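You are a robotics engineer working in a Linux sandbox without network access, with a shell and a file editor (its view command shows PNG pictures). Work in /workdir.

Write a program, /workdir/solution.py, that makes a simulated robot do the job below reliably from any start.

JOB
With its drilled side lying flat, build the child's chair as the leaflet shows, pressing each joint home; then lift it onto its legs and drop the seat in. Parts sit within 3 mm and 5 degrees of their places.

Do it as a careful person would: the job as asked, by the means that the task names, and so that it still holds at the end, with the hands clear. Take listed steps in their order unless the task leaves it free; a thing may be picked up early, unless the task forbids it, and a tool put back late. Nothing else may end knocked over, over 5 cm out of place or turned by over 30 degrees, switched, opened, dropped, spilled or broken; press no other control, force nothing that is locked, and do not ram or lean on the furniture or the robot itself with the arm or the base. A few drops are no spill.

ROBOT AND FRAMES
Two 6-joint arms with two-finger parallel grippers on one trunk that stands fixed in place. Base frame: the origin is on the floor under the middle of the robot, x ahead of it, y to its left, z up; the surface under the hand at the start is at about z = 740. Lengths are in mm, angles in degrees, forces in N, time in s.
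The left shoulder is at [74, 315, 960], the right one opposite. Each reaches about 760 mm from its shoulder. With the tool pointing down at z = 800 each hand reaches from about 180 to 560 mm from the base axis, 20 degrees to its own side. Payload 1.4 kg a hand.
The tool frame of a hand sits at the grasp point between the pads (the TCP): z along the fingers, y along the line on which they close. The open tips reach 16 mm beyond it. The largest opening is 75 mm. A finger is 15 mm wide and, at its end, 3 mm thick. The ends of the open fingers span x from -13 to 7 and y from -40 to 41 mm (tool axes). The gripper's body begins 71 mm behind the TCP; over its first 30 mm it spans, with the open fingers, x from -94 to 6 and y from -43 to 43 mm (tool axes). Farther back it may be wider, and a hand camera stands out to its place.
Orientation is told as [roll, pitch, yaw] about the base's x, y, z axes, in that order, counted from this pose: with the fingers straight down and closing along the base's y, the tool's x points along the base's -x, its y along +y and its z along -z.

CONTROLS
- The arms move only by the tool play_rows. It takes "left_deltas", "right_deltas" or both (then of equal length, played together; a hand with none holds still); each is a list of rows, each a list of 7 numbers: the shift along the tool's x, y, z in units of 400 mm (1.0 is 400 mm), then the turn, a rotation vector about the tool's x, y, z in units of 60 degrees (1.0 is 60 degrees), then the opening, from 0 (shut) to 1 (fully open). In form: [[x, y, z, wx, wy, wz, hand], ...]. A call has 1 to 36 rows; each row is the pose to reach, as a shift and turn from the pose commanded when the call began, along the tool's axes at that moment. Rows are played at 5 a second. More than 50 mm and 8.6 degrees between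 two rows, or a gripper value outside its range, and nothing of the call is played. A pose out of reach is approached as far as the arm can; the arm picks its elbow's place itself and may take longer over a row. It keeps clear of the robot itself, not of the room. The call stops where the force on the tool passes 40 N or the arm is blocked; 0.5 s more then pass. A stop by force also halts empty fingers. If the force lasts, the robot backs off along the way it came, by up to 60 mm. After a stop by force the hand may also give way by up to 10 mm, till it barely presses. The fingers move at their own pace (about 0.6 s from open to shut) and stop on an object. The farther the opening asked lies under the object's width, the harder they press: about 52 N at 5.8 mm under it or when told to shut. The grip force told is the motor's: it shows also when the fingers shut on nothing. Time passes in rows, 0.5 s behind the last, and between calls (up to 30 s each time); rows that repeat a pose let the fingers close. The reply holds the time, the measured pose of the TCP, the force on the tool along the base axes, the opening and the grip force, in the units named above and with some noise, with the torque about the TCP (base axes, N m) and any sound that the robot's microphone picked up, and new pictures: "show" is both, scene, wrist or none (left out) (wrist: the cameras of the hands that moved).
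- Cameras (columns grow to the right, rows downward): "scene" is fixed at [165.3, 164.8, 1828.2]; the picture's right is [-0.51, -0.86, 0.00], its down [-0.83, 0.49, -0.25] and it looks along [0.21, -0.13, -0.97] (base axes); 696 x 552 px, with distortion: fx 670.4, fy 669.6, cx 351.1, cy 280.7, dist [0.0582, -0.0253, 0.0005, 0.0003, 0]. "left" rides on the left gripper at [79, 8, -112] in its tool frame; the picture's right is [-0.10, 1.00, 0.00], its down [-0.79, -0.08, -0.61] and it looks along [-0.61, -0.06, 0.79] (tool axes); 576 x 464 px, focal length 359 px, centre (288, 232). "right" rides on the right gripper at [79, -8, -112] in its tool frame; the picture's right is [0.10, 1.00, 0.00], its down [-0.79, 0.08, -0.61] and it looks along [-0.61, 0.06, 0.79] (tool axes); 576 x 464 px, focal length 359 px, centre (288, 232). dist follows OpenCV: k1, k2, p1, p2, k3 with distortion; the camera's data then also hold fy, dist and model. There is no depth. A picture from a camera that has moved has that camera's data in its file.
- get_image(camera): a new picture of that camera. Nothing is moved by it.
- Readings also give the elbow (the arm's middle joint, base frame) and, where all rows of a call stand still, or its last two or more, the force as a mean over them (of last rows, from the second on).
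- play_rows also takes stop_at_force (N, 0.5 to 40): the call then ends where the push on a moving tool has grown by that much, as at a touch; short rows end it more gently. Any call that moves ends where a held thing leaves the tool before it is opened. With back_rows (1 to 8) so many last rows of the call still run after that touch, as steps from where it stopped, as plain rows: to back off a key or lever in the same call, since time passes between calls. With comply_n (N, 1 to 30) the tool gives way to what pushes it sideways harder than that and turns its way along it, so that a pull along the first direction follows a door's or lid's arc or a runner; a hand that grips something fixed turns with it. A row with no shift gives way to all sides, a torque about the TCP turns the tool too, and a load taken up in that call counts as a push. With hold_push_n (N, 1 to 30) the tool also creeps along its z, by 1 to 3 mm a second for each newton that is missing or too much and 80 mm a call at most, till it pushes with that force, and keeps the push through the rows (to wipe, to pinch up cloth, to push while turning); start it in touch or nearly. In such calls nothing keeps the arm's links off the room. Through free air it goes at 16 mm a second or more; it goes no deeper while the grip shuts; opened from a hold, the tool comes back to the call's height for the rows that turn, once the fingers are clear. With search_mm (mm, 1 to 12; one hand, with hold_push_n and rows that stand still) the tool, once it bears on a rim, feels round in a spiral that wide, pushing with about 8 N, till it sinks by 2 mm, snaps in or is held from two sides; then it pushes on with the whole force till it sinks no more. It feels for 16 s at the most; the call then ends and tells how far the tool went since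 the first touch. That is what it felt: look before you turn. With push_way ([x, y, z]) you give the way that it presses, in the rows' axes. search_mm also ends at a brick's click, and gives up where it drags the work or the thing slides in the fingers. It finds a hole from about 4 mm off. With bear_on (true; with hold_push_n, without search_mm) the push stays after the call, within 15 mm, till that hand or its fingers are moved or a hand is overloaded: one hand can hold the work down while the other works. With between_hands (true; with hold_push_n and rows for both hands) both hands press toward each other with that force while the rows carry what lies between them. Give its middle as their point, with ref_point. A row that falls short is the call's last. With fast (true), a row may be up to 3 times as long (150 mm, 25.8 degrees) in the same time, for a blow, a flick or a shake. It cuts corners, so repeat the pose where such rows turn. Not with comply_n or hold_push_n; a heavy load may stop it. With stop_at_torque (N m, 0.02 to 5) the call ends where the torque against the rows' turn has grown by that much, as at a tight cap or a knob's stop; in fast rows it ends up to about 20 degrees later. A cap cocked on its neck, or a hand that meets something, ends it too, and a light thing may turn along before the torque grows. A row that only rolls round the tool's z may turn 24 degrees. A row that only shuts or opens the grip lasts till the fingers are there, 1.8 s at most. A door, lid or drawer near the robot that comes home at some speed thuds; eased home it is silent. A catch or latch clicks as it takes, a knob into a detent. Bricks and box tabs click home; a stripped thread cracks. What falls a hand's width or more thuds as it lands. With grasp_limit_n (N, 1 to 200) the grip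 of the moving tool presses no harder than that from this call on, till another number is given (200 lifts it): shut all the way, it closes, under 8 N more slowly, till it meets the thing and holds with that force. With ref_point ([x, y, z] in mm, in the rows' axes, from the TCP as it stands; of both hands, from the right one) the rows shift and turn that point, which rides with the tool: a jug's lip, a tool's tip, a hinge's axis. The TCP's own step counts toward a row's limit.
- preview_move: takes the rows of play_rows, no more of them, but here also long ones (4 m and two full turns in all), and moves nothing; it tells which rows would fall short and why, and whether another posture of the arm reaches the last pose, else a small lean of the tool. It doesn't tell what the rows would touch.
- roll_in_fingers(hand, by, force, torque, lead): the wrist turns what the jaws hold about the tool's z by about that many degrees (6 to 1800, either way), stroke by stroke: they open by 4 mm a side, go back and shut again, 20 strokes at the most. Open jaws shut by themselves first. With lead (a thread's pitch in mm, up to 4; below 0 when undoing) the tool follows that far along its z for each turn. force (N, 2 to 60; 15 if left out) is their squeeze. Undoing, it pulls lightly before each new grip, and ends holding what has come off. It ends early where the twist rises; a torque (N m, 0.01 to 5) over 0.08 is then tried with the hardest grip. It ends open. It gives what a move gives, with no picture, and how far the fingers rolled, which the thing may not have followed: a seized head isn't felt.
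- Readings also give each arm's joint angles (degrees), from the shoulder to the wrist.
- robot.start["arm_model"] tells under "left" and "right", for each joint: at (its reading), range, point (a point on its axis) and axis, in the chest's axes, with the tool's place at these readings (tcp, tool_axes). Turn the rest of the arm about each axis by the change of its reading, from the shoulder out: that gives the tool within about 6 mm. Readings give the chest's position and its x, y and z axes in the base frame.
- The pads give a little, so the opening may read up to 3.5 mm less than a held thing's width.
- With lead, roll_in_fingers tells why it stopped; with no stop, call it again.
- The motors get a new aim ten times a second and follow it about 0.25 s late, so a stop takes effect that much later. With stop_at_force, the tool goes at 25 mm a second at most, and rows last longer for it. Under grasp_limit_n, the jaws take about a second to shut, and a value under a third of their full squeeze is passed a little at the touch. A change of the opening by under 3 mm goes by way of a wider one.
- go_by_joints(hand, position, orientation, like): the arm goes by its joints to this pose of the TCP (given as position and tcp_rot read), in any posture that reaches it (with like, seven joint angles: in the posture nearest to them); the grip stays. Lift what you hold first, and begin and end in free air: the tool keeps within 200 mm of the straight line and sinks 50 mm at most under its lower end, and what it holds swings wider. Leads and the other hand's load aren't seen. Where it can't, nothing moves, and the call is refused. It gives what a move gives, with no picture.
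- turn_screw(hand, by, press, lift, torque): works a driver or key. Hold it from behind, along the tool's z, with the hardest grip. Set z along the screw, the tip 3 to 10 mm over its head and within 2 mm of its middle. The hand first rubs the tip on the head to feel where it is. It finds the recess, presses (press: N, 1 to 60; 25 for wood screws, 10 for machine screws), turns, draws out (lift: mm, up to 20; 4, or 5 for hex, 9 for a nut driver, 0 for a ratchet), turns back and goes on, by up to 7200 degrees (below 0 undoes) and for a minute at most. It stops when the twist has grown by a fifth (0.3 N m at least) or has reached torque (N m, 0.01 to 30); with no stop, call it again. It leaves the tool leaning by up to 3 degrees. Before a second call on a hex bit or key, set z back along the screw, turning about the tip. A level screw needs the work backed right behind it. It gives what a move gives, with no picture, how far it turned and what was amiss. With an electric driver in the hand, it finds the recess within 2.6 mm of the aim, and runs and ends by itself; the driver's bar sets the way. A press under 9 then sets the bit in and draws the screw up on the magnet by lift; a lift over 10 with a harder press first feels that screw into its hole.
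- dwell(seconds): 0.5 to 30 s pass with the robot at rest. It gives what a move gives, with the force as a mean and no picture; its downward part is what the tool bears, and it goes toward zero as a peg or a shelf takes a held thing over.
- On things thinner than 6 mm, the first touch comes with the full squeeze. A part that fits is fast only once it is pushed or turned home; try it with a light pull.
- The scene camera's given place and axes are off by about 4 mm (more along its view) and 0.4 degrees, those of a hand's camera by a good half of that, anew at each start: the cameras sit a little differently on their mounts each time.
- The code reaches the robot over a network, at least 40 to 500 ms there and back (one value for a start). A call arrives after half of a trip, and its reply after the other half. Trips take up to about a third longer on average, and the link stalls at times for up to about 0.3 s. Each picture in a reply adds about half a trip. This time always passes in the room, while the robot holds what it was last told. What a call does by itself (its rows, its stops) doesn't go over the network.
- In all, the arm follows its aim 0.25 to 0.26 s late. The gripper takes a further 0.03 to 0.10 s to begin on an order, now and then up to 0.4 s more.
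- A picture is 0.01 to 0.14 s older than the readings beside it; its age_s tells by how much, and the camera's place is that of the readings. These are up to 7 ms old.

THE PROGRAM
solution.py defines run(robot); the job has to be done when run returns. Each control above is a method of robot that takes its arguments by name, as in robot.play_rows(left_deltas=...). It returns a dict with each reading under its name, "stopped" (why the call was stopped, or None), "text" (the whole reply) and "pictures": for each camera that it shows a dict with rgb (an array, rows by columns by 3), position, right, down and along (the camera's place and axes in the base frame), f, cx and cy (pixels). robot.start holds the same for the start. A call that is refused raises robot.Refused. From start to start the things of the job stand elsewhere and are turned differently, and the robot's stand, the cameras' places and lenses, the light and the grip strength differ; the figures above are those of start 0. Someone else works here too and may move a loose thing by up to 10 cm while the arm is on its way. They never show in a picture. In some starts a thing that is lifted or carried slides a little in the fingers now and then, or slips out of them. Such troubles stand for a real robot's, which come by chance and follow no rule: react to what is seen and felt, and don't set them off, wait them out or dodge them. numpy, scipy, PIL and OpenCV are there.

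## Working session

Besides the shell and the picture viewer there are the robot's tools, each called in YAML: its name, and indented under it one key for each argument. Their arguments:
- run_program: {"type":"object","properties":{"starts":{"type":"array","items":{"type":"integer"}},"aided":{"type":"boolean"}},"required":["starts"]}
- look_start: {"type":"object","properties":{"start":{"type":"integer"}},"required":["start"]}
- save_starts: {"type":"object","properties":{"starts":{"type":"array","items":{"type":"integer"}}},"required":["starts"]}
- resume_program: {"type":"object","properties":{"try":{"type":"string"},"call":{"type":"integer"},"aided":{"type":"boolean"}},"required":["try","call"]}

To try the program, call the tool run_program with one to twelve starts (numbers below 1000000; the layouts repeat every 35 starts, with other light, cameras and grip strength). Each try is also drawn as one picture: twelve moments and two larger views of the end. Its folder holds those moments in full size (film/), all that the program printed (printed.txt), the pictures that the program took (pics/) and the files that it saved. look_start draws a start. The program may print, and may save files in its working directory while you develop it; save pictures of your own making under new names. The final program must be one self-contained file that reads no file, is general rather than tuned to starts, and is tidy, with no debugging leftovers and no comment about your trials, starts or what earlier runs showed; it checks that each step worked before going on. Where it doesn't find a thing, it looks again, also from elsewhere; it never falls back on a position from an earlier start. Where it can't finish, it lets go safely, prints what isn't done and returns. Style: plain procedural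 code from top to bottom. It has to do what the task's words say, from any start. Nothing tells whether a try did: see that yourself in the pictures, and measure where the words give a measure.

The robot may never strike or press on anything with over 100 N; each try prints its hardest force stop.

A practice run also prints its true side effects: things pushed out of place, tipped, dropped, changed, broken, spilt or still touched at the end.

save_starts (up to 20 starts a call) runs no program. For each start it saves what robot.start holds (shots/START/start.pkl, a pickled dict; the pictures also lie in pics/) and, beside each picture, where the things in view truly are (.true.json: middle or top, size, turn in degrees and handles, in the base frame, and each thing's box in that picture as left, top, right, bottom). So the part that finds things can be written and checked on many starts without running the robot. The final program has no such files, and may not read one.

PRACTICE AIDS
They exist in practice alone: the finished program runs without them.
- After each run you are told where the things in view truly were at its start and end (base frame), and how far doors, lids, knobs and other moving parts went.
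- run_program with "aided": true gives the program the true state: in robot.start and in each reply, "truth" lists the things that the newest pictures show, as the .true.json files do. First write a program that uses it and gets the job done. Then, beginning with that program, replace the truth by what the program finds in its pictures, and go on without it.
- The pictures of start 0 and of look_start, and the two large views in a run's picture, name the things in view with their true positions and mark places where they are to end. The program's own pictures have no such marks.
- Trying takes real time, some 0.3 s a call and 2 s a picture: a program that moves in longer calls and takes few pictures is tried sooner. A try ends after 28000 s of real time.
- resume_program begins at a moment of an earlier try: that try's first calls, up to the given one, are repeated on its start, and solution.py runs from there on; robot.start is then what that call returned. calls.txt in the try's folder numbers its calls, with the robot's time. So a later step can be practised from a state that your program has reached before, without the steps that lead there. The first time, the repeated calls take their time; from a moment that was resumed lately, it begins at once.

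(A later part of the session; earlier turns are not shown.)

```bash
cd /workdir && cat src/a_geometry.py src/b_arm.py src/c_belief.py
```

```text
"""Builds the child's chair on its side, stands it on its legs and drops the seat in.

One Kalman filter holds the places of all parts and the errors of the arms and cameras. It is
fed by matching the parts' outlines with the edges in the pictures. Lengths are mm, angles rad.
"""
import contextlib
import itertools

import cv2
import numpy as np
from scipy.spatial import ConvexHull
from scipy.spatial.transform import Rotation

DEG = np.pi / 180
TABLE = 740.0
UP = np.array([0.0, 0.0, 1.0])
RANDOM = np.random.default_rng(0)


class Mishap(Exception):
    """A step did not work out."""


# ---------------------------------------------------------------- geometry


def rot(axis, angle):
    c, s = np.cos(angle), np.sin(angle)
    if axis == 0:
        return np.array([[1, 0, 0], [0, c, -s], [0, s, c]])
    if axis == 1:
        return np.array([[c, 0, s], [0, 1, 0], [-s, 0, c]])
    return np.array([[c, -s, 0], [s, c, 0], [0, 0, 1]])


def pose(R, p=(0, 0, 0)):
    T = np.eye(4)
    T[:3, :3], T[:3, 3] = R, p
    return T


def shift(x, y, z):
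    T = np.eye(4)
    T[:3, 3] = x, y, z
    return T


def turns(n):
    """A full turn about z in n equal steps."""
    return [pose(rot(2, 2 * np.pi * k / n)) for k in range(n)]


def inv(T):
    return pose(T[:3, :3].T, -T[:3, :3].T @ T[:3, 3])


def apply(T, points):
    return np.asarray(points, float) @ T[:3, :3].T + T[:3, 3]


def twist(v):
    """The pose that a shift v[:3] and a rotation vector v[3:] make."""
    return pose(cv2.Rodrigues(np.array(v[3:], float))[0], v[:3])


def untwist(T):
    return np.r_[T[:3, 3], Rotation.from_matrix(T[:3, :3]).as_rotvec()]


def adjoint(T):
    """Carries a small motion from the frame T into the frame that T is given in."""
    x, y, z = T[:3, 3]
    A = np.zeros((6, 6))
    A[:3, :3] = A[3:, 3:] = T[:3, :3]
    A[:3, 3:] = np.array([[0, -z, y], [z, 0, -x], [-y, x, 0]]) @ T[:3, :3]
    return A


def apart(A, B):
    """Distance and angle between two poses."""
    v = untwist(inv(A) @ B)
    return np.linalg.norm(v[:3]), np.linalg.norm(v[3:])


def heading(T):
    return np.arctan2(T[1, 0], T[0, 0])


def wrapped(angle, period=2 * np.pi):
    return (angle + period / 2) % period - period / 2


# ---------------------------------------------------------------- shapes

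MAT, DARK, PALE, CARD, OTHER = range(5)


def solid(corners, colour):
    """A convex body: its faces, its edges and points strung along these."""
    corners = np.array(corners, float)
    planes = np.unique(ConvexHull(corners).equations.round(5) + 0.0, axis=0)
    on = np.abs(corners @ planes[:, :3].T + planes[:, 3]) < 0.03
    edges, points = [], []
    for a, b in itertools.combinations(range(len(planes)), 2):
        ends = np.flatnonzero(on[:, a] & on[:, b])
        if len(ends) == 2:
            p, q = corners[ends]
            edges.append((*ends, a, b))
            points.append(np.linspace(p, q, min(int(np.linalg.norm(q - p) / 7), 60) + 2))
    middle = corners.mean(0)
    return {"corners": corners, "planes": planes, "edges": np.array(edges), "colour": colour,
            "points": np.unique(np.vstack(points), axis=0), "middle": middle,
            "radius": np.linalg.norm(corners - middle, axis=1).max()}


def box(x, y, z, colour=OTHER):
    """Each extent is a pair of limits or half a width."""
    return solid(list(itertools.product(*[e if np.ndim(e) else (-e, e) for e in (x, y, z)])), colour)


def turned(profile, colour, x=0, y=0):
    """A round body from (radius, height) pairs."""
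    return solid([(x + r * np.cos(a), y + r * np.sin(a), z)
                  for r, z in profile for a in np.arange(12) * np.pi / 6], colour)


# A side frame: x from the feet to the top of the back, y towards the chair's front.
FRAME = [box(200, (-110, -82.1), 9, DARK), box((-200, -10), (82.1, 110), 9, DARK),
         box((-46.1, -10.1), 82.1, (-7, 8.1), PALE), box((-154.8, -135.2), 82.1, (-7.8, 7.2), DARK)]
HOLES = np.array([(-28, 96), (-28, -96), (-115, 96), (-115, -96), (85, -96), (168, -96)], float)
RAIL_WIDTHS = (36, 36, 18, 18, 48, 48)
RAILS = {w: [box(w / 2, 9, 110, PALE if w == 36 else DARK)] for w in RAIL_WIDTHS}
DOWEL = [turned([(3, -20), (4.05, -18.5), (4.05, 18.5), (3, 20)], PALE)]
SOCKETS = np.array(list(itertools.product((-45, 0, 45), (-48, -16, 16, 48))), float)
TRAY = [box(65, 68, (3.5, 4.8), CARD)] + [turned([(9, 4), (9, 21)], CARD, x, y) for x, y in SOCKETS]
# The seat: x towards the chair's back, the origin in the middle of its top.
SEAT = [solid([(x, s * y, z) for x, y in ((-112, 123), (-107, 128), (83.5, 128)) for s in (-1, 1) for z in (-9, 0)], PALE),
        box((83.5, 112), 108, (-9, 0), PALE), box(78, (92, 109), (-23, -9)), box(78, (-109, -92), (-23, -9))]
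SEAT_STAND = [box(48, 55, (-69, -9))]

# ---------------------------------------------------------------- the arms

SIDE = {"left": 1, "right": -1}
PARTNER = {"left": "right", "right": "left"}
AXES = (2, 1, 1, 1, 0, 2)
LOW = np.array([-148, -88, 22, -88, -88, -118]) * DEG
HIGH = np.array([148, 118, 175, 88, 88, 118]) * DEG
STIFFNESS = np.array([80, 80, 80, 10, 10, 10]) * 1000.0
MOST_GIVE = np.array([9.5, 9.5, 9.5, 11.8, 11.8, 11.8]) * DEG
MOST_LAG = np.array([70, 14.5 * DEG])
TCP = np.array([44, 0, 166.3])
MASSES = ((1, 1.3, (0, 0, 132)), (2, 0.9, (-55, 0, 122)), (3, 0.45, (-30, 0, 55)),
          (4, 0.35, (0, 0, 10)), (5, 0.6, (10, 0, 75)))
LINKS = {1: [box(36, 36, (0, 230)), box(45, 48, (215, 305))],
         2: [box((-95, -25), 36, (-30, 280))],
         3: [box((-72, 32), 34, (-32, 42)), box((-102, 32), 32, (42, 106))],
         6: [box((-76, -12), 32, (-196, -101)), box((-94, 6), 48, (-101, -69)), box((-16, 80), 14, (-132, -114)),
             box((70, 104), 24, (-138, -104))]}
FINGERS = {s: [solid([(x, s * y, z) for x, z, thick in ((7, 16, 2.5), (-4, 16, 2.5), (7, -15, 7.5), (-30, -15, 7.5))
                      for y in (0, thick)], OTHER),
               solid([(x, s * y, z) for x, z, thick in ((7, -15, 7.5), (-30, -15, 7.5), (7, -53, 24), (-66, -53, 24),
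                                                        (7, -69, 24), (-80, -69, 24)) for y in (0, thick)], OTHER)]
           for s in (-1, 1)}
FINGERS[-1].append(box((-10, 8), (0, 38), (-76, -63)))
TRUNK = [box((-80, 160), 450, (825, 872)), box((-90, -10), 40, (872, 1700))]


def shoulder(hand):
    return np.array([60.0, 300 * SIDE[hand], 960])


def fingers(T, gap):
    return [(T @ shift(0, s * gap / 2, 0), FINGERS[s]) for s in (-1, 1)]


def chain(hand, q):
    """The frames of the six links and of the tool."""
    frames = [pose(rot(2, q[0]), shoulder(hand))]
    for k, offset in enumerate(((20, 0, 0), (0, 0, 264), (-60, 0, 245), (0, 0, 74), (0, 0, 0)), 1):
        frames.append(frames[-1] @ pose(rot(AXES[k], q[k]), offset))
    return frames + [frames[-1] @ shift(*TCP)]


def forward(hand, q):
    return chain(hand, q)[6]


def inverse(hand, T):
    """Joint angles for a tool pose; a pose too far away gives a stretched elbow."""
    w = T[:3, 3] - T[:3, :3] @ TCP - shoulder(hand)
    swing = np.arctan2(w[1], w[0])
    M = rot(2, -swing) @ T[:3, :3]
    pitch = np.arctan2(M[0, 2], M[2, 2]) % (2 * np.pi)
    r, h = np.hypot(w[0], w[1]) - 20 - 74 * np.sin(pitch), w[2] - 74 * np.cos(pitch)
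    fore = np.hypot(60, 245)
    bend = np.arccos(np.clip((r * r + h * h - 264 ** 2 - fore ** 2) / (2 * 264 * fore), -1, 1))
    upper = np.arctan2(r, h) - np.arctan2(fore * np.sin(bend), 264 + fore * np.cos(bend))
    elbow = bend + np.arctan2(60, 245)
    return np.array([swing, upper, elbow, pitch - upper - elbow,
                     -np.arcsin(np.clip(M[1, 2], -1, 1)), np.arctan2(M[1, 0], M[1, 1])])


def leeway(q):
    """How far the joint nearest to its end is from it."""
    return min((q - LOW).min(), (HIGH - q).min())


def screws(frames):
    """The small motion about the base's origin that each joint makes, as columns."""
    frames = np.array(frames[:6])
    axes, points = frames[np.arange(6), :3, AXES].T, frames[:, :3, 3].T
    return np.vstack([points[[1, 2, 0]] * axes[[2, 0, 1]] - points[[2, 0, 1]] * axes[[1, 2, 0]], axes])


def torques(frames, point, force):
    return screws(frames).T @ np.r_[force, np.cross(point, force)]


def error_terms(hand, q, slack):
    """The true joint angles are the readings plus these terms times an arm's unknowns:
    offset, sag, backlash, scale error and a remainder that changes from move to move."""
    frames = chain(hand, q)
    motions, weight = screws(frames), np.zeros(6)
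    for k, kg, centre in MASSES:
        x, y, _ = apply(frames[k], centre)
        weight[:k + 1] += kg * 0.00981 * np.dot((-1, -y, x), motions[2:5, :k + 1])
    return np.tile(np.eye(6), 5) * np.concatenate([np.ones(6), weight, np.clip(slack + weight / 0.05, -1, 1), q, np.ones(6)])


def camera_mount(hand):
    s = SIDE[hand]
    axes = [[-0.0975 * s, 0.9952, 0], [-0.7869, -0.0771 * s, -0.6123], [-0.6094, -0.0597 * s, 0.7906]]
    return pose(Rotation.from_matrix(np.transpose(axes)).as_matrix(), (79.1, 7.8 * s, -111.5))


def tool_pose(point, yaw, lean, roll=0.0):
    """Lean 0 points the fingers down, a quarter turn points them level along yaw."""
    return pose(rot(2, yaw) @ rot(1, np.pi - lean) @ rot(2, roll), point)


def bearing(hand, point):
    d = point - shoulder(hand)
    return np.arctan2(d[1], d[0])


# ---------------------------------------------------------------- what is known

THINGS = {}
ARMS = {}
LENSES = {}
BELIEF = {"mean": np.zeros(0), "cov": np.zeros((0, 0))}
WOBBLE = np.array([0.06, 0.04, 0.05, 0.12, 0.1, 0.1]) * DEG


def spread(mm, degrees):
    return np.r_[np.broadcast_to(mm, 3), np.broadcast_to(degrees, 3) * DEG]


def lying(mm, degrees):
    return spread((mm, mm, 0.1), (0.03, 0.03, degrees))


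def add_unknowns(sigma):
    n = len(BELIEF["mean"])
    BELIEF["mean"] = np.pad(BELIEF["mean"], (0, len(sigma)))
    BELIEF["cov"] = np.pad(BELIEF["cov"], (0, len(sigma)))
    BELIEF["cov"][n:, n:] = np.diag(np.square(sigma))
    return slice(n, n + len(sigma))


def true_joints(hand, q, slack=0.0):
    return q + error_terms(hand, q, slack) @ BELIEF["mean"][ARMS[hand]["at"]]


def where(name):
    """The pose in the base frame of a thing, a hand or a camera."""
    if name is None:
        return np.eye(4)
    if name in ARMS:
        arm = ARMS[name]
        return where(name + " base") @ forward(name, arm["q"] + arm["terms"] @ BELIEF["mean"][arm["at"]])
    thing = THINGS[name]
    return where(thing["parent"]) @ thing["T"] @ twist(BELIEF["mean"][thing["at"]])


def sensitivity(name):
    """How a pose moves, about the base's origin, with each unknown."""
    if name is None:
        return np.zeros((6, len(BELIEF["mean"])))
    if name in ARMS:
        arm = ARMS[name]
        J = sensitivity(name + " base")
        frames = chain(name, arm["q"] + arm["terms"] @ BELIEF["mean"][arm["at"]])
        J[:, arm["at"]] += adjoint(where(name + " base")) @ screws(frames) @ arm["terms"]
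        return J
    J = sensitivity(THINGS[name]["parent"])
    J[:, THINGS[name]["at"]] += adjoint(where(name))
    return J


def loosen(name, sigma, frame=None):
    """Allows for an unknown motion of a thing, along and about the axes of a frame."""
    T, at = where(name), THINGS[name]["at"]
    A = adjoint(inv(T) @ (shift(*T[:3, 3]) if frame is None else frame)) * sigma
    BELIEF["cov"][at, at] += A @ A.T


def put(name, T, sigma, parent=None, solids=()):
    """Enters a thing at a pose relative to its parent, forgetting where it was."""
    if name not in THINGS:
        THINGS[name] = {"at": add_unknowns(np.zeros(6)), "solids": solids}
    at = THINGS[name]["at"]
    THINGS[name].update(T=T, parent=parent, lost=False, suspect=False)
    BELIEF["mean"][at] = BELIEF["cov"][at] = BELIEF["cov"][:, at] = 0
    loosen(name, sigma)


def attach(name, parent):
    """From now on the thing moves with this parent."""
    T, thing = where(name), THINGS[name]
    A = adjoint(inv(T)) @ (sensitivity(name) - sensitivity(parent))
    BELIEF["cov"][thing["at"]] = A @ BELIEF["cov"]
    BELIEF["cov"][:, thing["at"]] = BELIEF["cov"] @ A.T
    thing.update(T=inv(where(parent)) @ T, parent=parent)


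def relabel(name, S):
    """Turns the frame of a symmetric thing within the thing."""
    A, at = adjoint(inv(S)), THINGS[name]["at"]
    BELIEF["cov"][at] = A @ BELIEF["cov"][at]
    BELIEF["cov"][:, at] = BELIEF["cov"][:, at] @ A.T
    THINGS[name]["T"] = THINGS[name]["T"] @ S


def doubt(name, other, point):
    """The standard deviations of a point of one thing relative to another, along the base's axes."""
    J = (adjoint(shift(*-point)) @ (sensitivity(name) - sensitivity(other)))[:3]
    return np.sqrt(np.abs(np.diag(J @ BELIEF["cov"] @ J.T)))


def rides_on(name, carrier):
    while name in THINGS and name != carrier:
        name = THINGS[name]["parent"]
    return name == carrier


def bodies():
    return [name for name, thing in THINGS.items() if thing["solids"] and not thing["lost"]]


def parts_known():
    return [name for name in bodies() if THINGS[name]["solids"][0]["colour"] != OTHER]


def arm_shapes(hand, q, gap):
    """The (pose, solids) pairs of an arm at these true joint angles; the gripper's body comes first."""
    base = where(hand + " base")
    frames = [base @ T for T in chain(hand, q)]
    return [(frames[k], LINKS[k]) for k in (6, 3, 2, 1)] + fingers(frames[6], gap)


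def present_arm(hand):
    arm = ARMS[hand]
    return arm_shapes(hand, arm["q"] + arm["terms"] @ BELIEF["mean"][arm["at"]], arm["gap"])


def joints_for(hand, T):
    """The joint readings at which the tool truly has this pose."""
    q = inverse(hand, inv(where(hand + " base")) @ T)
    return 2 * q - true_joints(hand, q)


def read_pose(reply, hand):
    R = Rotation.from_euler("xyz", reply[hand + "_tcp_rot"], degrees=True).as_matrix()
    return pose(R @ rot(1, np.pi), reply[hand + "_position"])


def take_readings(reply):
    for hand, arm in ARMS.items():
        q = inverse(hand, read_pose(reply, hand))
        moved = q - arm["q"]
        keep = np.exp(-np.abs(moved).max() / (15 * DEG)) * (0.8 if np.abs(moved).max() > 0.3 * DEG else 0.97)
        last = slice(arm["at"].stop - 6, arm["at"].stop)
        BELIEF["mean"][last] *= keep
        BELIEF["cov"][last] *= keep
        BELIEF["cov"][:, last] *= keep
        BELIEF["cov"][last, last] += np.diag(WOBBLE ** 2) * (1 - keep ** 2)
        slack = np.clip(arm["slack"] - moved / (0.13 * DEG), -1, 1)
        arm.update(q=q, slack=slack, terms=error_terms(hand, q, slack), gap=reply[hand + "_finger_gap"],
                   force=np.array(reply.get(hand + "_mean force", reply[hand + "_force"])))


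def begin_belief(start):
    scene = start["pictures"]["scene"]
    axes = Rotation.from_matrix(np.transpose([scene["right"], scene["down"], scene["along"]])).as_matrix()
    put("scene camera", pose(axes, scene["position"]), spread(5, 0.4))
    put("trunk", np.eye(4), np.zeros(6), solids=TRUNK)
    for hand in SIDE:
        q = inverse(hand, read_pose(start, hand))
        sigma = np.r_[1, 1, 1, 2.5, 2.5, 2.5, 0, 0.06, 0.06, 0.4, 0.4, 0.4, [0.08] * 6, [0.25] * 6] * DEG
        at = add_unknowns(np.r_[sigma, WOBBLE])
        BELIEF["mean"][at][12:18] = np.array([0.13, 0, 0, 0.1, 0.05, 0.05]) * DEG
        ARMS[hand] = {"at": at, "q": q, "aim": q, "slack": np.zeros(6), "bias": np.zeros(6), "opening": 75.0,
                      "holds": None, "adrift": False, "burden": (np.zeros(3), 0.0)}
        put(hand + " base", np.eye(4), np.zeros(6))
        loosen(hand + " base", spread(6, (0.5, 0.5, 0.1)), shift(*shoulder(hand)))
    take_readings(start)
    for hand in SIDE:
        put(hand + " camera", camera_mount(hand), spread(1.8, 0.15), hand)
    for camera in ("scene", "left", "right"):
        LENSES[camera] = {"at": add_unknowns([0.002, 0.4, 0.3]), "mat": None}
```

```bash
cd /workdir && cat src/d_vision.py src/d_zfind.py
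```

```text
# ---------------------------------------------------------------- seeing

FINGER_EDGES = np.array([[(7, 2.93, 9.2), (7, 6.51, -10.82)], [(7, 9.23, -18.48), (7, 21.17, -46.93)],
                         [(-44.2, 1.48, -30.29), (-26.27, 0.25, -10.71)]])
SEARCH_STAGES = (((1.3, 7), (0.5, 5)), ((0.6, 5), (0.25, 4), (0.1, 3)))


def above(x, limit, softness):
    return 0.5 + 0.5 * np.tanh((x - limit) / softness)


def sorted_pixels(camera, rgb):
    """Sorts the pixels by their colour relative to the green mat's."""
    logs = np.log(cv2.GaussianBlur(rgb, (0, 0), 0.9) + 6)
    tones = np.dstack([logs.mean(2), logs[..., 0] - logs[..., 1], logs[..., 1] - logs[..., 2]])
    lens, few = LENSES[camera], tones[::3, ::3].reshape(-1, 3)
    if lens["mat"] is None:
        green = few[(few[:, 2] - few[:, 1] > 0.22) & (few[:, 2] > -0.02)]
    else:
        green = few[(np.abs(few - lens["mat"]) < (0.7, 0.05, 0.06)).all(1)]
    if len(green) > 1500 or lens["mat"] is None:
        lens["mat"] = np.r_[np.percentile(green[:, 0], 60), np.median(green[:, 1:], axis=0)]
    light, red, yellow = np.moveaxis(tones - lens["mat"].astype(np.float32), 2, 0)
    mat = (1 - above(red, 0.085, 0.04)) * above(light, -1.05, 0.15)
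    pale = above(red + yellow, 0.23, 0.06) * (1 - mat) * above(light, -0.95, 0.15)
    dark = (1 - mat) * (1 - pale) * above(-light, 0.5, 0.15)
    dull = np.maximum(dark, 0.55 * (1 - mat) * (1 - pale) * above(-light, -0.15, 0.15))
    wood = pale * above(red + yellow, 0.37, 0.04)
    return {"rgb": rgb, "kinds": np.dstack([1 - mat, dark, pale, wood, dull]), "green": mat * (np.abs(yellow) < 0.1)}


def make_view(camera, picture):
    view = {"camera": camera, "f": np.array([picture["f"], picture.get("fy", picture["f"])]),
            "dist": picture.get("dist", np.zeros(5)), "centre": np.array([picture["cx"], picture["cy"]]) - 0.5,
            "T": where(camera + " camera"), **sorted_pixels(camera, picture["rgb"].astype(np.float32))}
    rows, columns = view["rgb"].shape[:2]
    pixels = np.dstack(np.meshgrid(np.arange(3.5, columns, 8), np.arange(3.5, rows, 8)))
    rays = np.dstack([(pixels - view["centre"]) / view["f"], np.ones(pixels.shape[:2])])
    rays[..., :2] += (pixels - project(view, rays)) / view["f"]
    robot = present_arm("left") + present_arm("right") + [(np.eye(4), TRUNK)]
    met = np.isfinite(cast(robot, view["T"][:3, 3], rays.reshape(-1, 3) @ view["T"][:3, :3].T)[0])
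    view["hidden"] = cv2.resize(grown(met.reshape(rays.shape[:2]), 1).astype(np.uint8), (columns, rows)) > 0
    return view


def project(view, points):
    x, y = points[..., 0] / points[..., 2], points[..., 1] / points[..., 2]
    k1, k2, p1, p2, k3 = view["dist"]
    r = x * x + y * y
    s = 1 + r * (k1 + r * (k2 + r * k3)) + BELIEF["mean"][LENSES[view["camera"]]["at"]][0]
    return view["centre"] + view["f"] * np.stack([x * s + 2 * p1 * x * y + p2 * (r + 2 * x * x),
                                                  y * s + p1 * (r + 2 * y * y) + 2 * p2 * x * y], -1)


def in_picture(view, points):
    ahead = (points[..., 2] > 30) & (np.abs(points[..., :2]).max(-1) < points[..., 2])
    pixels = project(view, np.where(ahead[..., None], points, 1))
    return ahead & (pixels > 5).all(-1) & (pixels < np.array(view["rgb"].shape[1::-1]) - 6).all(-1), pixels


def sample(image, pixels):
    return cv2.remap(image, pixels.astype(np.float32), None, cv2.INTER_LINEAR, borderMode=cv2.BORDER_REPLICATE)


def cast(shapes, eye, rays):
    """For each ray: at what multiple of its length it first meets a solid, and that solid's colour."""
    depth, colour = np.full(len(rays), np.inf), np.full(len(rays), MAT)
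    units = rays / np.linalg.norm(rays, axis=1)[:, None]
    for T, solids in shapes:
        local_eye = apply(inv(T), eye)
        for s in solids:
            to = apply(T, s["middle"]) - eye
            beside = to @ to - s["radius"] ** 2
            near = np.flatnonzero(units @ to > np.sqrt(beside)) if beside > 0 else np.arange(len(rays))
            rate = (s["planes"][:, :3] @ T[:3, :3].T) @ rays[near].T + 1e-12
            t = -(s["planes"][:, :3] @ local_eye + s["planes"][:, 3])[:, None] / rate
            enter, leave = np.where(rate < 0, t, -np.inf).max(0), np.where(rate > 0, t, np.inf).min(0)
            hit = (enter < leave) & (enter > 0) & (enter < depth[near])
            depth[near[hit]], colour[near[hit]] = enter[hit], s["colour"]
    return depth, colour


def edge_points(name, eye, focal):
    """Rows of point, direction, colour and weight along the edges of a thing that face the eye."""
    rows = []
    for s in THINGS[name]["solids"]:
        if s["colour"] == OTHER:
            continue
        facing = (s["planes"][:, :3] @ eye + s["planes"][:, 3] > 0)[s["edges"][:, 2:]].sum(1)
        p, q = s["corners"][s["edges"][(facing == 1) | (facing == 2) & (len(s["planes"]) == 6), :2].T]
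        length = np.linalg.norm(q - p, axis=1)
        pixels = length * focal / np.maximum(np.linalg.norm((p + q) / 2 - eye, axis=1), 120)
        counts = (pixels / np.clip(pixels / 12, 3, 7)).astype(int) + 1
        k = np.repeat(np.arange(len(p)), counts)
        t = (np.arange(len(k)) - (np.cumsum(counts) - counts)[k] + 0.5) / counts[k]
        t /= t + (1 - t) * np.clip(np.linalg.norm(q - eye, axis=1) / np.linalg.norm(p - eye, axis=1), 0.4, 2.5)[k]
        rows.append(np.c_[p[k] + t[:, None] * (q - p)[k], ((q - p) / length[:, None])[k], np.full(len(k), s["colour"]),
                          (np.minimum(pixels / 8, np.sqrt(pixels / 8)) / counts)[k]])
    return np.vstack(rows)


def outline(view, names):
    """The points of these things at which the picture should show a change of colour."""
    camera = where(view["camera"] + " camera")
    rows = []
    for k, name in enumerate(names):
        M = inv(camera) @ where(name)
        E = edge_points(name, inv(M)[:3, 3], view["f"][0])
        rows.append(np.c_[apply(M, E[:, :3]), E[:, 3:6] @ M[:3, :3].T, E[:, 6:], np.full(len(E), k)])
    E = np.vstack(rows)
    E = E[in_picture(view, E[:, :3])[0]]
    X = E[:, :3]
    pixels = project(view, X)
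    normals = (project(view, X + E[:, 3:6]) - pixels)[:, ::-1] * (1, -1)
    normals /= np.linalg.norm(normals, axis=1)[:, None] + 1e-9
    aside = np.pad(normals, ((0, 0), (0, 1))) * X[:, 2:] / view["f"][0]
    rays = np.vstack([X + k * aside for k in (0, -3, -0.2, 0.2, 3, -6, 6)]) @ camera[:3, :3].T
    shapes = [(where(n), THINGS[n]["solids"]) for n in bodies() if n != "room"] + present_arm("left") + present_arm("right")
    depth, colour = (a.reshape(7, -1) for a in cast(shapes, camera[:3, 3], rays))
    own = colour == E[:, 6]
    beyond = np.where(own[2], colour[3], colour[2])
    good = ((depth[0] > 1 - 0.5 / X[:, 2]) & (colour[1] == colour[2]) & (colour[3] == colour[4]) & (own[2] != own[3])
            & (colour != OTHER).all(0) & ((E[:, 6] != CARD) | (beyond == MAT)))
    normals[own[3]] *= -1
    kind = np.where(E[:, 6] == DARK, 4, np.where(beyond == CARD, 3, 2))
    found = {"X": X, "pixels": pixels, "normals": normals, "kind": kind, "weight": E[:, 7], "owner": E[:, 8].astype(int)}
    return {key: value[good] for key, value in found.items()}


def pixel_rates(view, X, ways):
    """How far points move in the picture, along the given ways, with a small motion in the camera's frame."""
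    g = np.c_[ways, -(ways * X[:, :2]).sum(1) / X[:, 2]] * view["f"][0] / X[:, 2:]
    return np.c_[g, np.cross(X, g)]


def find_edges(view, pixels, normals, kind, reach):
    """How far along each normal the colour kind ends, and whether such an end was found."""
    t = np.arange(-2 * reach - 8, 2 * reach + 9) / 2
    lines = pixels[:, None] + t[:, None] * normals[:, None]
    along, each = (normals[:, ::-1] * (1, -1))[:, None], np.arange(len(pixels))
    own = sample(view["kinds"], lines)[each, :, kind]
    rgb = np.mean([sample(view["rgb"], lines + k * along) for k in (-1.5, -0.5, 0.5, 1.5)], axis=0)
    fit = own[:, 3:-13] * (1 - own[:, 13:-3])
    slope = np.linalg.norm(rgb[:, 10:-6] - rgb[:, 6:-10], axis=2)
    slope = np.minimum(slope / (slope * (fit > 0.3) + 1e-3).max(1)[:, None], 1)
    best = (np.minimum(fit, 0.5) * (0.5 + slope) * (1 - 0.3 * (t[8:-8] / reach) ** 2)).argmax(1)
    around = rgb[each[:, None], best[:, None] + np.arange(17)]
    change = around[:, 12:15].mean(1) - around[:, 2:5].mean(1)
    steep = np.einsum("ntc,nc->nt", around[:, 4:-2] - around[:, 2:-4], change)
    steep = np.maximum(steep - 0.3 * steep.max(1)[:, None], 0)
    return t[best + 8] + steep @ np.arange(-2.5, 3, 0.5) / (steep.sum(1) + 1e-9), fit[each, best] > 0.3


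def rough_match(view, line, root, unsure, stages):
    """Tries random changes of the unknowns, root @ z, and gives the z whose outline fits best."""
    some = np.argsort(RANDOM.random(len(unsure)) / np.minimum(unsure, 5) ** 2)[:220]
    X, pixels, normals, kind, owner, weight = (line[key][some] for key in ("X", "pixels", "normals", "kind", "owner", "weight"))
    motion = root[:-3].reshape(-1, 6, root.shape[1])[owner]
    rates = np.stack([np.einsum("ni,nij->jn", pixel_rates(view, X, np.tile(way, (len(X), 1))), motion)
                      for way in np.eye(2)], -1)
    best, each = np.zeros((1, root.shape[1])), np.arange(len(X))
    for width, step in stages:
        tries = np.repeat(best, 1500 // len(best), axis=0)
        tries = np.vstack([best, tries + width * RANDOM.normal(size=tries.shape) * RANDOM.uniform(0.2, 1.3, (len(tries), 1))])
        at = pixels + np.tensordot(tries, rates, 1)
        inside, outside = (sample(view["kinds"], at + s * step * normals)[:, each, kind] for s in (-1, 1))
        best = tries[np.argsort(-(inside * (1 - outside)) @ weight)[:12]]
    return best[0]


def match(view, names):
    """Fits the unknowns to a picture. Gives the new mean and covariance, for each thing in sight the
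    share of its outline that was found, and the things that took a random search. The belief is left as it was."""
    prior, cov = BELIEF["mean"].copy(), BELIEF["cov"]
    camera, lens = view["camera"] + " camera", LENSES[view["camera"]]["at"]
    result, rough = (prior, cov, {}), []
    for round_ in range(9):
        line = outline(view, names)
        n = len(line["X"])
        if n < 6:
            break
        into, own = adjoint(inv(where(camera))), sensitivity(camera)
        G = np.vstack([into @ (sensitivity(name) - own) for name in names] + [np.eye(len(prior))[lens]])
        S = G @ cov @ G.T
        A = np.zeros((n, len(G)))
        A[np.arange(n)[:, None], 6 * line["owner"][:, None] + np.arange(6)] = pixel_rates(view, line["X"], line["normals"])
        A[:, -3:] = np.c_[((line["pixels"] - view["centre"]) * line["normals"]).sum(1), line["kind"] == 4, line["kind"] < 4]
        unsure = np.sqrt(((A @ S) * A).sum(1))
        if round_ == 0:
            reach = int(np.clip(3 * np.sort(unsure)[-4] + 2, 4, 14))
            rough = [name for k, name in enumerate(names) if (unsure[line["owner"] == k] > 5).sum() > 3]
        if rough and round_ < 2:
            values, vectors = np.linalg.eigh(S)
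            values, vectors = values[values > 1e-11], vectors[:, values > 1e-11]
            z = rough_match(view, line, vectors * np.sqrt(values), unsure, SEARCH_STAGES[round_])
            BELIEF["mean"] = BELIEF["mean"] + cov @ G.T @ (vectors / np.sqrt(values)) @ z
            continue
        offsets, found = find_edges(view, line["pixels"], line["normals"], line["kind"], reach)
        offsets -= A[:, -2:] @ BELIEF["mean"][lens][1:]
        misfit, total = offsets, offsets + A @ G @ (BELIEF["mean"] - prior)
        noise = np.hypot(0.45, 0.15 * view["f"][0] / line["X"][:, 2])
        for k in range(8):
            w = found * line["weight"] / noise ** 2 / (1 + (misfit / np.maximum(reach / 1.5 ** k, 1.5 * noise)) ** 2) ** 2
            H = A.T @ (A * w[:, None])
            gain = np.linalg.inv(np.eye(len(S)) + H @ S)
            pull = gain @ (A.T @ (w * total))
            misfit = total - A @ S @ pull
        BELIEF["mean"] = prior + cov @ G.T @ pull
        hits = found & (np.abs(misfit) < 2.5 * noise)
        result = (BELIEF["mean"], cov - cov @ G.T @ gain @ H @ G @ cov,
                  {name: np.r_[hits[line["owner"] == k], 1, 1].mean() for k, name in enumerate(names) if (line["owner"] == k).sum() >= 6})
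        moved = np.percentile(np.abs(offsets - misfit), 98)
        if reach <= 4 and moved < 2:
            break
        reach = int(np.clip(2 * moved, max(reach // 2, 3), reach))
    BELIEF["mean"] = prior
    return *result, rough


def best_match(view, names):
    """Tries again where a fit that hangs on chance leaves something unexplained."""
    fits = [match(view, names)]
    while len(fits) < 3 and any(fits[-1][2].get(name, 0) < 0.75 for name in fits[-1][3]):
        fits.append(match(view, names))
    return max(fits, key=lambda fit: sum(share - 0.5 for share in fit[2].values()))[:3]


def adopt(mean, cov):
    BELIEF.update(mean=mean, cov=(cov + cov.T) / 2)
    for thing in THINGS.values():
        thing["T"] = thing["T"] @ twist(mean[thing["at"]])
        mean[thing["at"]] = 0


def track(view, names=None):
    """Learns from the things that the picture shows about where they are expected.
    Gives the share of each one's outline that was found."""
    names, shares = names or parts_known(), {}
    while names:
        mean, cov, seen = best_match(view, names)
        shares.update(seen)
        poor = [name for name in seen if seen[name] < 0.5]
        if all(THINGS[name]["solids"] is DOWEL and THINGS[name]["parent"] not in ARMS for name in poor) and len(poor) < len(seen):
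            adopt(mean, cov)
            break
        names = [name for name in seen if name not in poor]
    view["T"] = where(view["camera"] + " camera")
    for name in shares:
        THINGS[name]["suspect"] |= shares[name] < 0.15 and THINGS[name]["parent"] is None
    trace_view(view, shares)  #DEV
    return shares


def sight_fingers(view):
    """Finds how a hand's camera sits on its mount from the outline of the fingers."""
    hand = view["camera"]
    prior, cov, at = BELIEF["mean"].copy(), BELIEF["cov"], THINGS[hand + " camera"]["at"]
    lines = np.array([(np.linspace(a, b, 12)[::s] + (0, ARMS[hand]["gap"] / 2, 0)) * (1, s, 1)
                      for s in (-1, 1) for a, b in FINGER_EDGES])
    for reach in (18, 12, 8, 5, 3, 3):
        X = apply(inv(where(hand + " camera")) @ where(hand), lines)
        pixels = project(view, X)
        normals = np.repeat((pixels[:, -1] - pixels[:, 0])[:, ::-1] * (1, -1), 12, axis=0)
        normals /= np.linalg.norm(normals, axis=1)[:, None]
        offsets, found = find_edges(view, pixels.reshape(-1, 2), normals, np.zeros(len(normals), int), reach)
        A = -pixel_rates(view, X.reshape(-1, 3), normals)[found]
        noise = np.diag(0.6 * (1 + (offsets[found] * 4 / reach) ** 2))
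        gain = cov[:, at] @ A.T @ np.linalg.inv(A @ cov[at, at] @ A.T + noise)
        BELIEF["mean"] = prior + gain @ (offsets[found] + A @ BELIEF["mean"][at])
    if (found & (np.abs(offsets) < 0.7)).sum() >= 30:
        adopt(BELIEF["mean"], cov - gain @ A @ cov[at])
        return True
    BELIEF["mean"] = prior
    return False


# ---------------------------------------------------------------- finding things

GRID = np.stack(np.meshgrid(np.arange(100, 860, 2.0), np.arange(-760, 660, 2.0), indexing="ij"), -1)


def silhouette(view, shapes):
    """Which pixels of a view the shapes cover."""
    image = np.zeros(view["rgb"].shape[:2], np.uint8)
    back = inv(view["T"])
    for T, solids in shapes:
        for s in solids:
            X = apply(back @ T, s["corners"])
            if (np.abs(X[:, :2]).max(1) > 1.1 * X[:, 2]).any():
                X = apply(back @ T, s["points"])
                X = X[np.abs(X[:, :2]).max(1) < 1.1 * X[:, 2]]
            if len(X):
                cv2.fillConvexPoly(image, cv2.convexHull(np.round(project(view, X) * 16).astype(np.int32)), 1, shift=4)
    return image


def grown(mask, cells):
    return cv2.dilate(mask.astype(np.uint8), np.ones((2 * cells + 1,) * 2)) > 0


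def evidence(view, name, colour):
    """For each pixel: above 0 if it has this colour and no other thing explains it, below 0 on bare mat."""
    others = [(where(n), [s for s in THINGS[n]["solids"] if s["colour"] != OTHER and min(s["colour"], PALE) == colour])
              for n in bodies() if not rides_on(n, name)]
    bare = cv2.erode(1 - view["kinds"][..., 0], np.ones((3, 3)))
    return -2 * bare + view["kinds"][..., colour] * ~grown(silhouette(view, others), 2)


def slice_at(view, layer, height):
    """A picture layer carried onto a level plane, and where the view sees that plane."""
    seen, pixels = in_picture(view, apply(inv(view["T"]), np.dstack([GRID, np.full(GRID.shape[:2], height)])))
    return sample(layer, pixels), seen & (sample(view["hidden"].astype(np.uint8), pixels) == 0)


def footprint(shapes, size=GRID.shape[:2], origin=GRID[0, 0]):
    """The shapes from above, drawn on a grid of 2 mm."""
    image = np.zeros(size, np.uint8)
    for T, solids in shapes:
        for s in solids:
            cells = (apply(T, s["corners"])[:, 1::-1] - origin[::-1]) / 2
            cv2.fillConvexPoly(image, cv2.convexHull(np.round(cells * 16).astype(np.int32)), 1, shift=4)
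    return image > 0


def likely_poses(views, parts, rest, turn, allowed):
    """Scores and poses at which a thing may lie that rests in the pose rest, turned by up to turn."""
    corners = apply(rest, np.vstack([s["corners"] for solids, _ in parts for s in solids]))
    maps = []
    for _, layers in parts:
        values, seen = zip(*(slice_at(view, layer, corners[:, 2].max() - 3) for view, layer in zip(views, layers)))
        maps.append(((np.array(values) * seen).sum(0) / np.maximum(np.sum(seen, axis=0), 1)).astype(np.float32))
    half = int(np.linalg.norm(corners[:, :2], axis=1).max() / 2) + 6
    best, best_yaw = np.zeros(GRID.shape[:2], np.float32), np.zeros(GRID.shape[:2])
    for yaw in np.arange(0, turn, max(3 * DEG, 3 / half)):
        score = 0
        for (solids, _), values in zip(parts, maps):
            body = footprint([(pose(rot(2, yaw)) @ rest, solids)], (2 * half + 1,) * 2, np.full(2, -2.0 * half))
            rim = grown(body, 4) & ~body
            kernel = (body / body.sum() - 0.4 * rim / rim.sum()) / len(parts)
            score = score + cv2.filter2D(values, -1, kernel.astype(np.float32)) * allowed
        best_yaw[score > best] = yaw
        best = np.maximum(best, score)
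    poses, least = [], max(0.3, 0.7 * best.max())
    while best.max() > least and len(poses) < 5:
        cell = np.unravel_index(best.argmax(), best.shape)
        poses.append((best[cell], pose(rot(2, best_yaw[cell]), (*GRID[cell], 0)) @ rest))
        best[np.linalg.norm(GRID - GRID[cell], axis=2) < 30] = 0
        best[footprint([(poses[-1][1], solids) for solids, _ in parts])] = 0
    return poses


def covered(views, parts, T):
    """The evidence that a thing covers in the views, and how many pixels that is."""
    total = np.zeros(2)
    for solids, layers in parts:
        for view, layer in zip(views, layers):
            mask = silhouette(view, [(T, solids)]) & ~view["hidden"]
            total += np.array([cv2.mean(layer, mask)[0], 1]) * cv2.countNonZero(mask)
    return total


def best_fit(views, name, rests, turn, allowed, tilt=0):
    """The pose, out of those that the rests give, in which a thing explains the views best, or None."""
    solids = [s for s in THINGS[name]["solids"] if s["colour"] != OTHER][:1 if name == "tray" else 4]
    parts = [([s for s in solids if min(s["colour"], PALE) == colour], [evidence(view, name, colour) for view in views])
             for colour in {min(s["colour"], PALE) for s in solids}]
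    size = max(s["radius"] for s in solids)
    fits = []
    for rest in rests:
        for promise, T in likely_poses(views, parts, rest, turn, allowed):
            score = covered(views, parts, T)
            for step in np.geomspace(10, 1, 250 if tilt else 120):
                v = RANDOM.normal(size=6) * (1, 1, tilt, tilt / size, tilt / size, 1 / size) * step * RANDOM.integers(0, 2, 6)
                other = pose(twist(v)[:3, :3] @ T[:3, :3], T[:3, 3] + v[:3])
                score, T = max((score, T), (covered(views, parts, other), other), key=lambda pair: pair[0][0])
            note('    cand', name, T[:3, 3], heading(T) / DEG, promise, score[0], score[0] / (score[1] + 1))  #DEV
            if score[0] > (0.3, 0.6)[len(solids) > 1] * score[1] + 10:
                fits.append((promise * score[0] ** 2 / score[1], T))
    return max(fits, key=lambda fit: fit[0])[1] if fits else None


def merged(views):
    """One scene view out of several, with the arms left out where possible."""
    shown = np.array([~view["hidden"] for view in views], np.float32)[..., None] + 1e-4
    rgb = sum(view["rgb"] * weight for view, weight in zip(views, shown)) / shown.sum(0)
    return dict(views[0], hidden=shown.max(0)[..., 0] < 1, **sorted_pixels("scene", rgb))


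def mat_map(views):
    """Where any of the views shows the bare mat."""
    mat = np.zeros(GRID.shape[:2], bool)
    for view in views:
        values, seen = slice_at(view, view["green"], TABLE)
        mat |= ~grown(~(seen & (values > 0.5)), 2)
    return grown(mat, 2)
```

```bash
cd /workdir && cat src/e_motion.py
```

```text
# ---------------------------------------------------------------- keeping clear

REST = {hand: np.array([60 * s, -25, 85, 70, 0, 0]) * DEG for hand, s in SIDE.items()}
LEVERS = np.array([550, 550, 450, 300, 250, 170])


def placed(shapes):
    """Solids with their poses and bounding boxes, ready for collision tests."""
    pairs = [(T, s) for T, solids in shapes for s in solids]
    corners = [apply(T, s["corners"]) for T, s in pairs]
    return pairs, np.array([c.min(0) for c in corners]).reshape(-1, 3), np.array([c.max(0) for c in corners]).reshape(-1, 3)


def gap_between(these, those, enough):
    """The least distance between two sets of placed solids, if it is under enough."""
    least = enough
    boxes = np.maximum(these[1][:, None] - those[2], those[1] - these[2][:, None]).max(2)
    for i, j in np.argwhere(boxes < enough):
        if boxes[i, j] < least and least > 0:
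            (A, a), (B, b) = these[0][i], those[0][j]
            for M, points, planes in ((inv(B) @ A, a["points"], b["planes"]), (inv(A) @ B, b["points"], a["planes"])):
                planes = planes @ M
                least = min(least, (planes[:, :3] @ points.T + planes[:, 3:]).max(0).min())
    return least


def obstacles(hand, ignore="", parked=False):
    """All that an arm has to keep clear of, with the other arm as it stands or as it is parked."""
    shapes = [(where(n), THINGS[n]["solids"]) for n in bodies() if not rides_on(n, ignore) and not rides_on(n, hand)]
    other = PARTNER[hand]
    return placed(shapes + (arm_shapes(other, REST[other], 0) if parked else present_arm(other)))


def cargo(carrier):
    """What rides on a hand or a part, the part included, in the carrier's frame."""
    back = inv(where(carrier))
    return [(back @ where(n), THINGS[n]["solids"]) for n in bodies() if rides_on(n, carrier)]


def clearance(hand, q, around, enough, load=(), opening=None):
    """How far the arm at these readings, with its load, stays from the obstacles and the table.
    The fingers and the load may come nearer than the rest, so they count as farther off."""
    if leeway(q) < 0 or np.linalg.norm(forward(hand, q)[:3, 3] - shoulder(hand)) < 180:
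        return -1.0
    shapes = arm_shapes(hand, true_joints(hand, q), ARMS[hand]["gap"] if opening is None else opening)
    carried = [(shapes[0][0] @ T, solids) for T, solids in load]
    least = gap_between(placed(carried), placed(shapes[1:4]), enough) if carried else enough
    for mine, grace in ((placed(shapes[:4]), 0), (placed(shapes[4:] + carried), 7)):
        least = grace + gap_between(mine, around, min(least - grace, mine[1][:, 2].min() - TABLE))
        if least <= grace:
            return -1.0
    return least


def sag(hand, q, point, weight):
    """How far the soft joints give under a weight at a point of the tool's frame."""
    frames = chain(hand, q)
    return torques(frames, apply(frames[6], point), -UP * weight) / STIFFNESS


def overload(hand, q, point, weight):
    """Over 1 where a weight holds the tool so far below its aim that no call may end there."""
    if weight < 4:
        return 0
    return (apart(forward(hand, q), forward(hand, q - sag(hand, q, point, weight))) / MOST_LAG).max()


def wrench(hand, q, point, weight):
    """The torque, in N mm, with which a weight tries to turn between the pads."""
    return abs(np.cross(point, forward(hand, q)[2, :3])[1]) * weight if weight > 2 else 0


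def sweep(a, b):
    """About how far the hand moves between two sets of joint angles."""
    return np.linalg.norm((b - a) * LEVERS, axis=-1)


def joint_line(a, b, step):
    return np.linspace(a, b, int(sweep(a, b) / step) + 2)


def connect(start, goal, free, hints, rounds):
    """Grows random trees of free joint angles from both ends till they meet. Gives the way, or None."""
    trees = [[[start]], [[goal]]]

    def grow(tree, target):
        way = tree[np.argmin(sweep(np.array([way[-1] for way in tree]), target))]
        for q in joint_line(way[-1], target, 20)[1:]:
            if not free(q):
                return way, False
            way = way + [q]
            tree.append(way)
        return way, True

    for k in range(rounds):
        mine, other = trees[k % 2], trees[1 - k % 2]
        target = mine[RANDOM.integers(len(mine))][-1] + RANDOM.normal(size=6) * RANDOM.choice((25, 80, 200)) / LEVERS
        size = len(mine)
        way, _ = grow(mine, np.clip(hints[k] if k < len(hints) else target, LOW + DEG, HIGH - DEG))
        if len(mine) > size:
            back, met = grow(other, way[-1])
            if met:
                return (way + back[-2::-1])[::1 - 2 * (k % 2)]
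    return None


def find_way(hand, start, goal, around, load, burden, opening):
    """Joint angles to pass through, so that an arm and its load get to the goal without touching; or None."""
    ends = [(q, clearance(hand, q, around, 30, load, opening)) for q in (start, goal)]
    if ends[1][1] < 0:
        return None
    most_wrench = max(100, wrench(hand, start, *burden), wrench(hand, goal, *burden)) + 50

    def free(q):
        need = min([margin] + [room - 2 + margin / 200 * sweep(q, end) for end, room in ends])
        return (wrench(hand, q, *burden) < most_wrench and overload(hand, q, *burden) < 1.4
                and (need <= 0 or clearance(hand, q, around, max(need, 8), load, opening) >= need))

    hints = [inverse(hand, shift(0, 0, height) @ forward(hand, q)) for height in (50, 120, 220) for q in (start, goal)]
    for margin, rounds in ((28, 250), (20, 500), (14, 1500)):
        way = connect(start, goal, free, [goal, start] + hints + [REST[hand]] * 2, rounds)
        if way:
            corners = [0]
            while corners[-1] < len(way) - 1:
                i = corners[-1]
                leaps = np.unique(np.geomspace(1, len(way) - 1 - i, 9).round().astype(int))[::-1]
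                corners.append(next(i + n for n in leaps if n == 1 or all(map(free, RANDOM.permutation(joint_line(way[i], way[i + n], 20))))))
            return [way[i] for i in corners[1:]]
    return None


def route(hand, goal):
    arm = ARMS[hand]
    way = find_way(hand, np.clip(arm["q"], LOW, HIGH), goal, obstacles(hand), cargo(hand), arm["burden"], max(arm["gap"], arm["opening"]))
    if way is None:
        raise Mishap(f"the {hand} arm finds no free way")
    return way


# ---------------------------------------------------------------- moving

TREMOR = np.array([0.35, 0.75, -0.8, 0.55, -0.5, 0.55]) * DEG
HEARD = []


def rows_along(hand, way, pace):
    """Joint aims along a way, at most pace mm apart at the tool, setting off and arriving gently."""
    fine = np.vstack([joint_line(a, b, 20) for a, b in zip(way, way[1:])])
    poses = [forward(hand, q) for q in fine]
    steps = [max(d, a / DEG * 5.8) for d, a in map(apart, poses, poses[1:])]
    gone = np.r_[0, np.cumsum(steps)]
    n = int(gone[-1] / pace + min(2.5, gone[-1] / 8)) + 1
    speed = np.minimum(np.minimum(np.arange(n), np.arange(n)[::-1]) + 0.6, 2.5)
    return np.array([np.interp(np.cumsum(speed) / speed.sum() * gone[-1], gone, joint) for joint in fine.T]).T


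def play(robot, aims, show="none", **options):
    """Plays joint aims for one hand or both. Gives the last reply; its "short" tells whether it ended early."""
    longest = max(len(rows) for rows in aims.values())
    for first in range(0, longest, 36):
        deltas = {}
        for hand, rows in aims.items():
            arm = ARMS[hand]
            part = [rows[min(k, len(rows) - 1)] for k in range(first, min(first + 36, longest))]
            back = inv(forward(hand, arm["aim"]))
            deltas[hand + "_deltas"] = [(untwist(back @ forward(hand, q)) / spread(400, 60)).tolist() + [arm["opening"] / 75]
                                        for q in part]
            arm["aim"] = part[-1]
        reply = robot.play_rows(show=show if first + 36 >= longest else "none", **deltas, **options)
        take_readings(reply)
        HEARD.extend(["snap"] * reply["text"].count("snap"))
        reply["short"] = bool(reply["stopped"]) or "out of reach" in reply["text"]
        if reply["short"]:
            for hand in aims:
                ARMS[hand].update(aim=ARMS[hand]["q"] - sag(hand, ARMS[hand]["q"], *ARMS[hand]["burden"]), adrift=True)
            break
    return reply


def aim_at(hand, q):
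    """The aim at which the joints come to rest at these readings, under the hand's burden."""
    return np.clip(q + ARMS[hand]["bias"] - sag(hand, q, *ARMS[hand]["burden"]), LOW + np.array([1, 1, -6, 1, 1, 1]) * DEG, HIGH - DEG)


def has_lost(hand):
    arm = ARMS[hand]
    return arm["holds"] and arm["gap"] < arm["width"] - 3


def feel_hold(hand):
    if has_lost(hand):
        raise Mishap(f"{ARMS[hand]['holds']} has slipped out of the fingers")


def reset_aim(robot, hand):
    """Rows count from the commanded pose, which a stop leaves uncertain; this commands it outright."""
    arm = ARMS[hand]
    T = forward(hand, arm["aim"])
    angles = Rotation.from_matrix(T[:3, :3] @ rot(1, -np.pi)).as_euler("xyz", degrees=True)
    with contextlib.suppress(robot.Refused):
        reply = robot.go_by_joints(hand=hand, position=T[:3, 3].tolist(), orientation=angles.tolist())
        take_readings(reply)
        arm["adrift"] = bool(reply["stopped"])


def in_calls(hand, rows):
    """Cuts aims into calls that end where the load does not overtax the arm, hurrying through where it does."""
    burden = ARMS[hand]["burden"]
    easy = np.array([k + 1 for k, q in enumerate(rows) if overload(hand, q + sag(hand, q, *burden), *burden) < 0.95] + [len(rows)])
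    first = 0
    while first < len(rows):
        last = max(easy[easy > first][0], max(easy[easy <= first + 36], default=0))
        places = np.linspace(first - 1, last - 1, min(last - first, 36) + 1)[1:]
        yield np.array([np.interp(places, np.arange(len(rows)), joint) for joint in np.transpose(rows)]).T
        first = last


def travel(robot, hand, goal, show="none"):
    for _ in range(3):
        if ARMS[hand]["adrift"]:
            reset_aim(robot, hand)
        way, rows = [ARMS[hand]["q"]] + route(hand, goal), [ARMS[hand]["aim"]]
        pace = 38 / (1 + ARMS[hand]["burden"][1] / 5) if ARMS[hand]["holds"] else 44
        for a, b in zip(way, way[1:]):
            rows.extend(rows_along(hand, rows[-1:] + [aim_at(hand, q) for q in joint_line(a, b, 80)[1:]], pace))
        calls = list(in_calls(hand, rows[1:] + rows[-1:] * (show != "none")))
        for call in calls:
            reply = play(robot, {hand: call}, show if call is calls[-1] else "none")
            if reply["short"]:
                break
        else:
            return reply
        feel_hold(hand)
    raise Mishap(f"the {hand} arm is held up on its way")


def park(robot, hand):
    if np.abs(ARMS[hand]["q"] - REST[hand]).max() > 5 * DEG:
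        travel(robot, hand, REST[hand])


def straight(hand, T, pace):
    """Aims that take the tool straight to a pose, by about pace mm a row."""
    A = forward(hand, ARMS[hand]["aim"])
    v = untwist(inv(A) @ forward(hand, aim_at(hand, joints_for(hand, T))))
    n = int((np.linalg.norm(v[:3]) + 200 * np.linalg.norm(v[3:])) / pace) + 2
    return [inverse(hand, A @ twist(v * k / n)) for k in range(1, n + 1)]


def trembling(rows):
    """Adds a dying tremor, which works the joints loose from their friction."""
    sizes = [1.3] * len(rows) + [1.2, 1.1, 1.0, 0.8, 0]
    rows = rows + rows[-1:] * 5
    return [q + TREMOR * size * (-1) ** (len(rows) - k) for k, (q, size) in enumerate(zip(rows, sizes))]


def glide(robot, hand, T, show="none", pace=14):
    rows = straight(hand, T, pace)
    return play(robot, {hand: rows + rows[-1:] * (show != "none")}, show)


def ease(robot, hand, T, show="none", learn=0.0, pace=7):
    """Goes straight and exactly to a pose. In free air it may learn from how far off the joints end."""
    goal, learn = joints_for(hand, T), learn * min(1, 0.35 + ARMS[hand]["burden"][1] / 3)
    reply = play(robot, {hand: trembling(straight(hand, T, pace))}, show)
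    if not reply["short"]:
        ARMS[hand]["bias"] = np.clip(ARMS[hand]["bias"] + learn * (goal - ARMS[hand]["q"]), -5 * DEG, 5 * DEG)
    note('ease', hand, where(hand)[:3, 3] - T[:3, 3], (ARMS[hand]['q'] - goal) / DEG, 'bias', ARMS[hand]['bias'] / DEG, 'F', ARMS[hand]['force'])  #DEV
    return reply


def stir(robot, hand, T, point, radius):
    """Bears down lightly through a point of the load and feels round a pose in a widening spiral."""
    give = sag(hand, ARMS[hand]["q"], apply(inv(where(hand)), point), 1.8)
    poses = [shift(*rot(2, 0.8 * k)[:, 0] * radius * min(k / 22, (27 - k) / 5)) @ T for k in range(28)]
    play(robot, {hand: trembling(straight(hand, T, 7) + [aim_at(hand, joints_for(hand, P)) + give for P in poses])})


def set_jaws(robot, hand, opening):
    ARMS[hand]["opening"] = min(opening, 75)
    return play(robot, {hand: [ARMS[hand]["aim"]] * 2})


def press(robot, hand, point, force):
    """Presses straight down through a point that the hand or its load already touches, and lets up again."""
    arm = ARMS[hand]
    rest, give = arm["aim"], sag(hand, arm["q"], apply(inv(where(hand)), point), force)
    rows = list(rows_along(hand, [rest, rest + give / max(1, np.abs(give / MOST_GIVE).max())], 25))
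    play(robot, {hand: rows + rows[-1:] * 5})
    felt = arm["force"][2]
    note('press', force, arm['force'], where(hand)[:3, 3])  #DEV
    play(robot, {hand: rows_along(hand, [arm["aim"], rest], 30)})
    return felt
```

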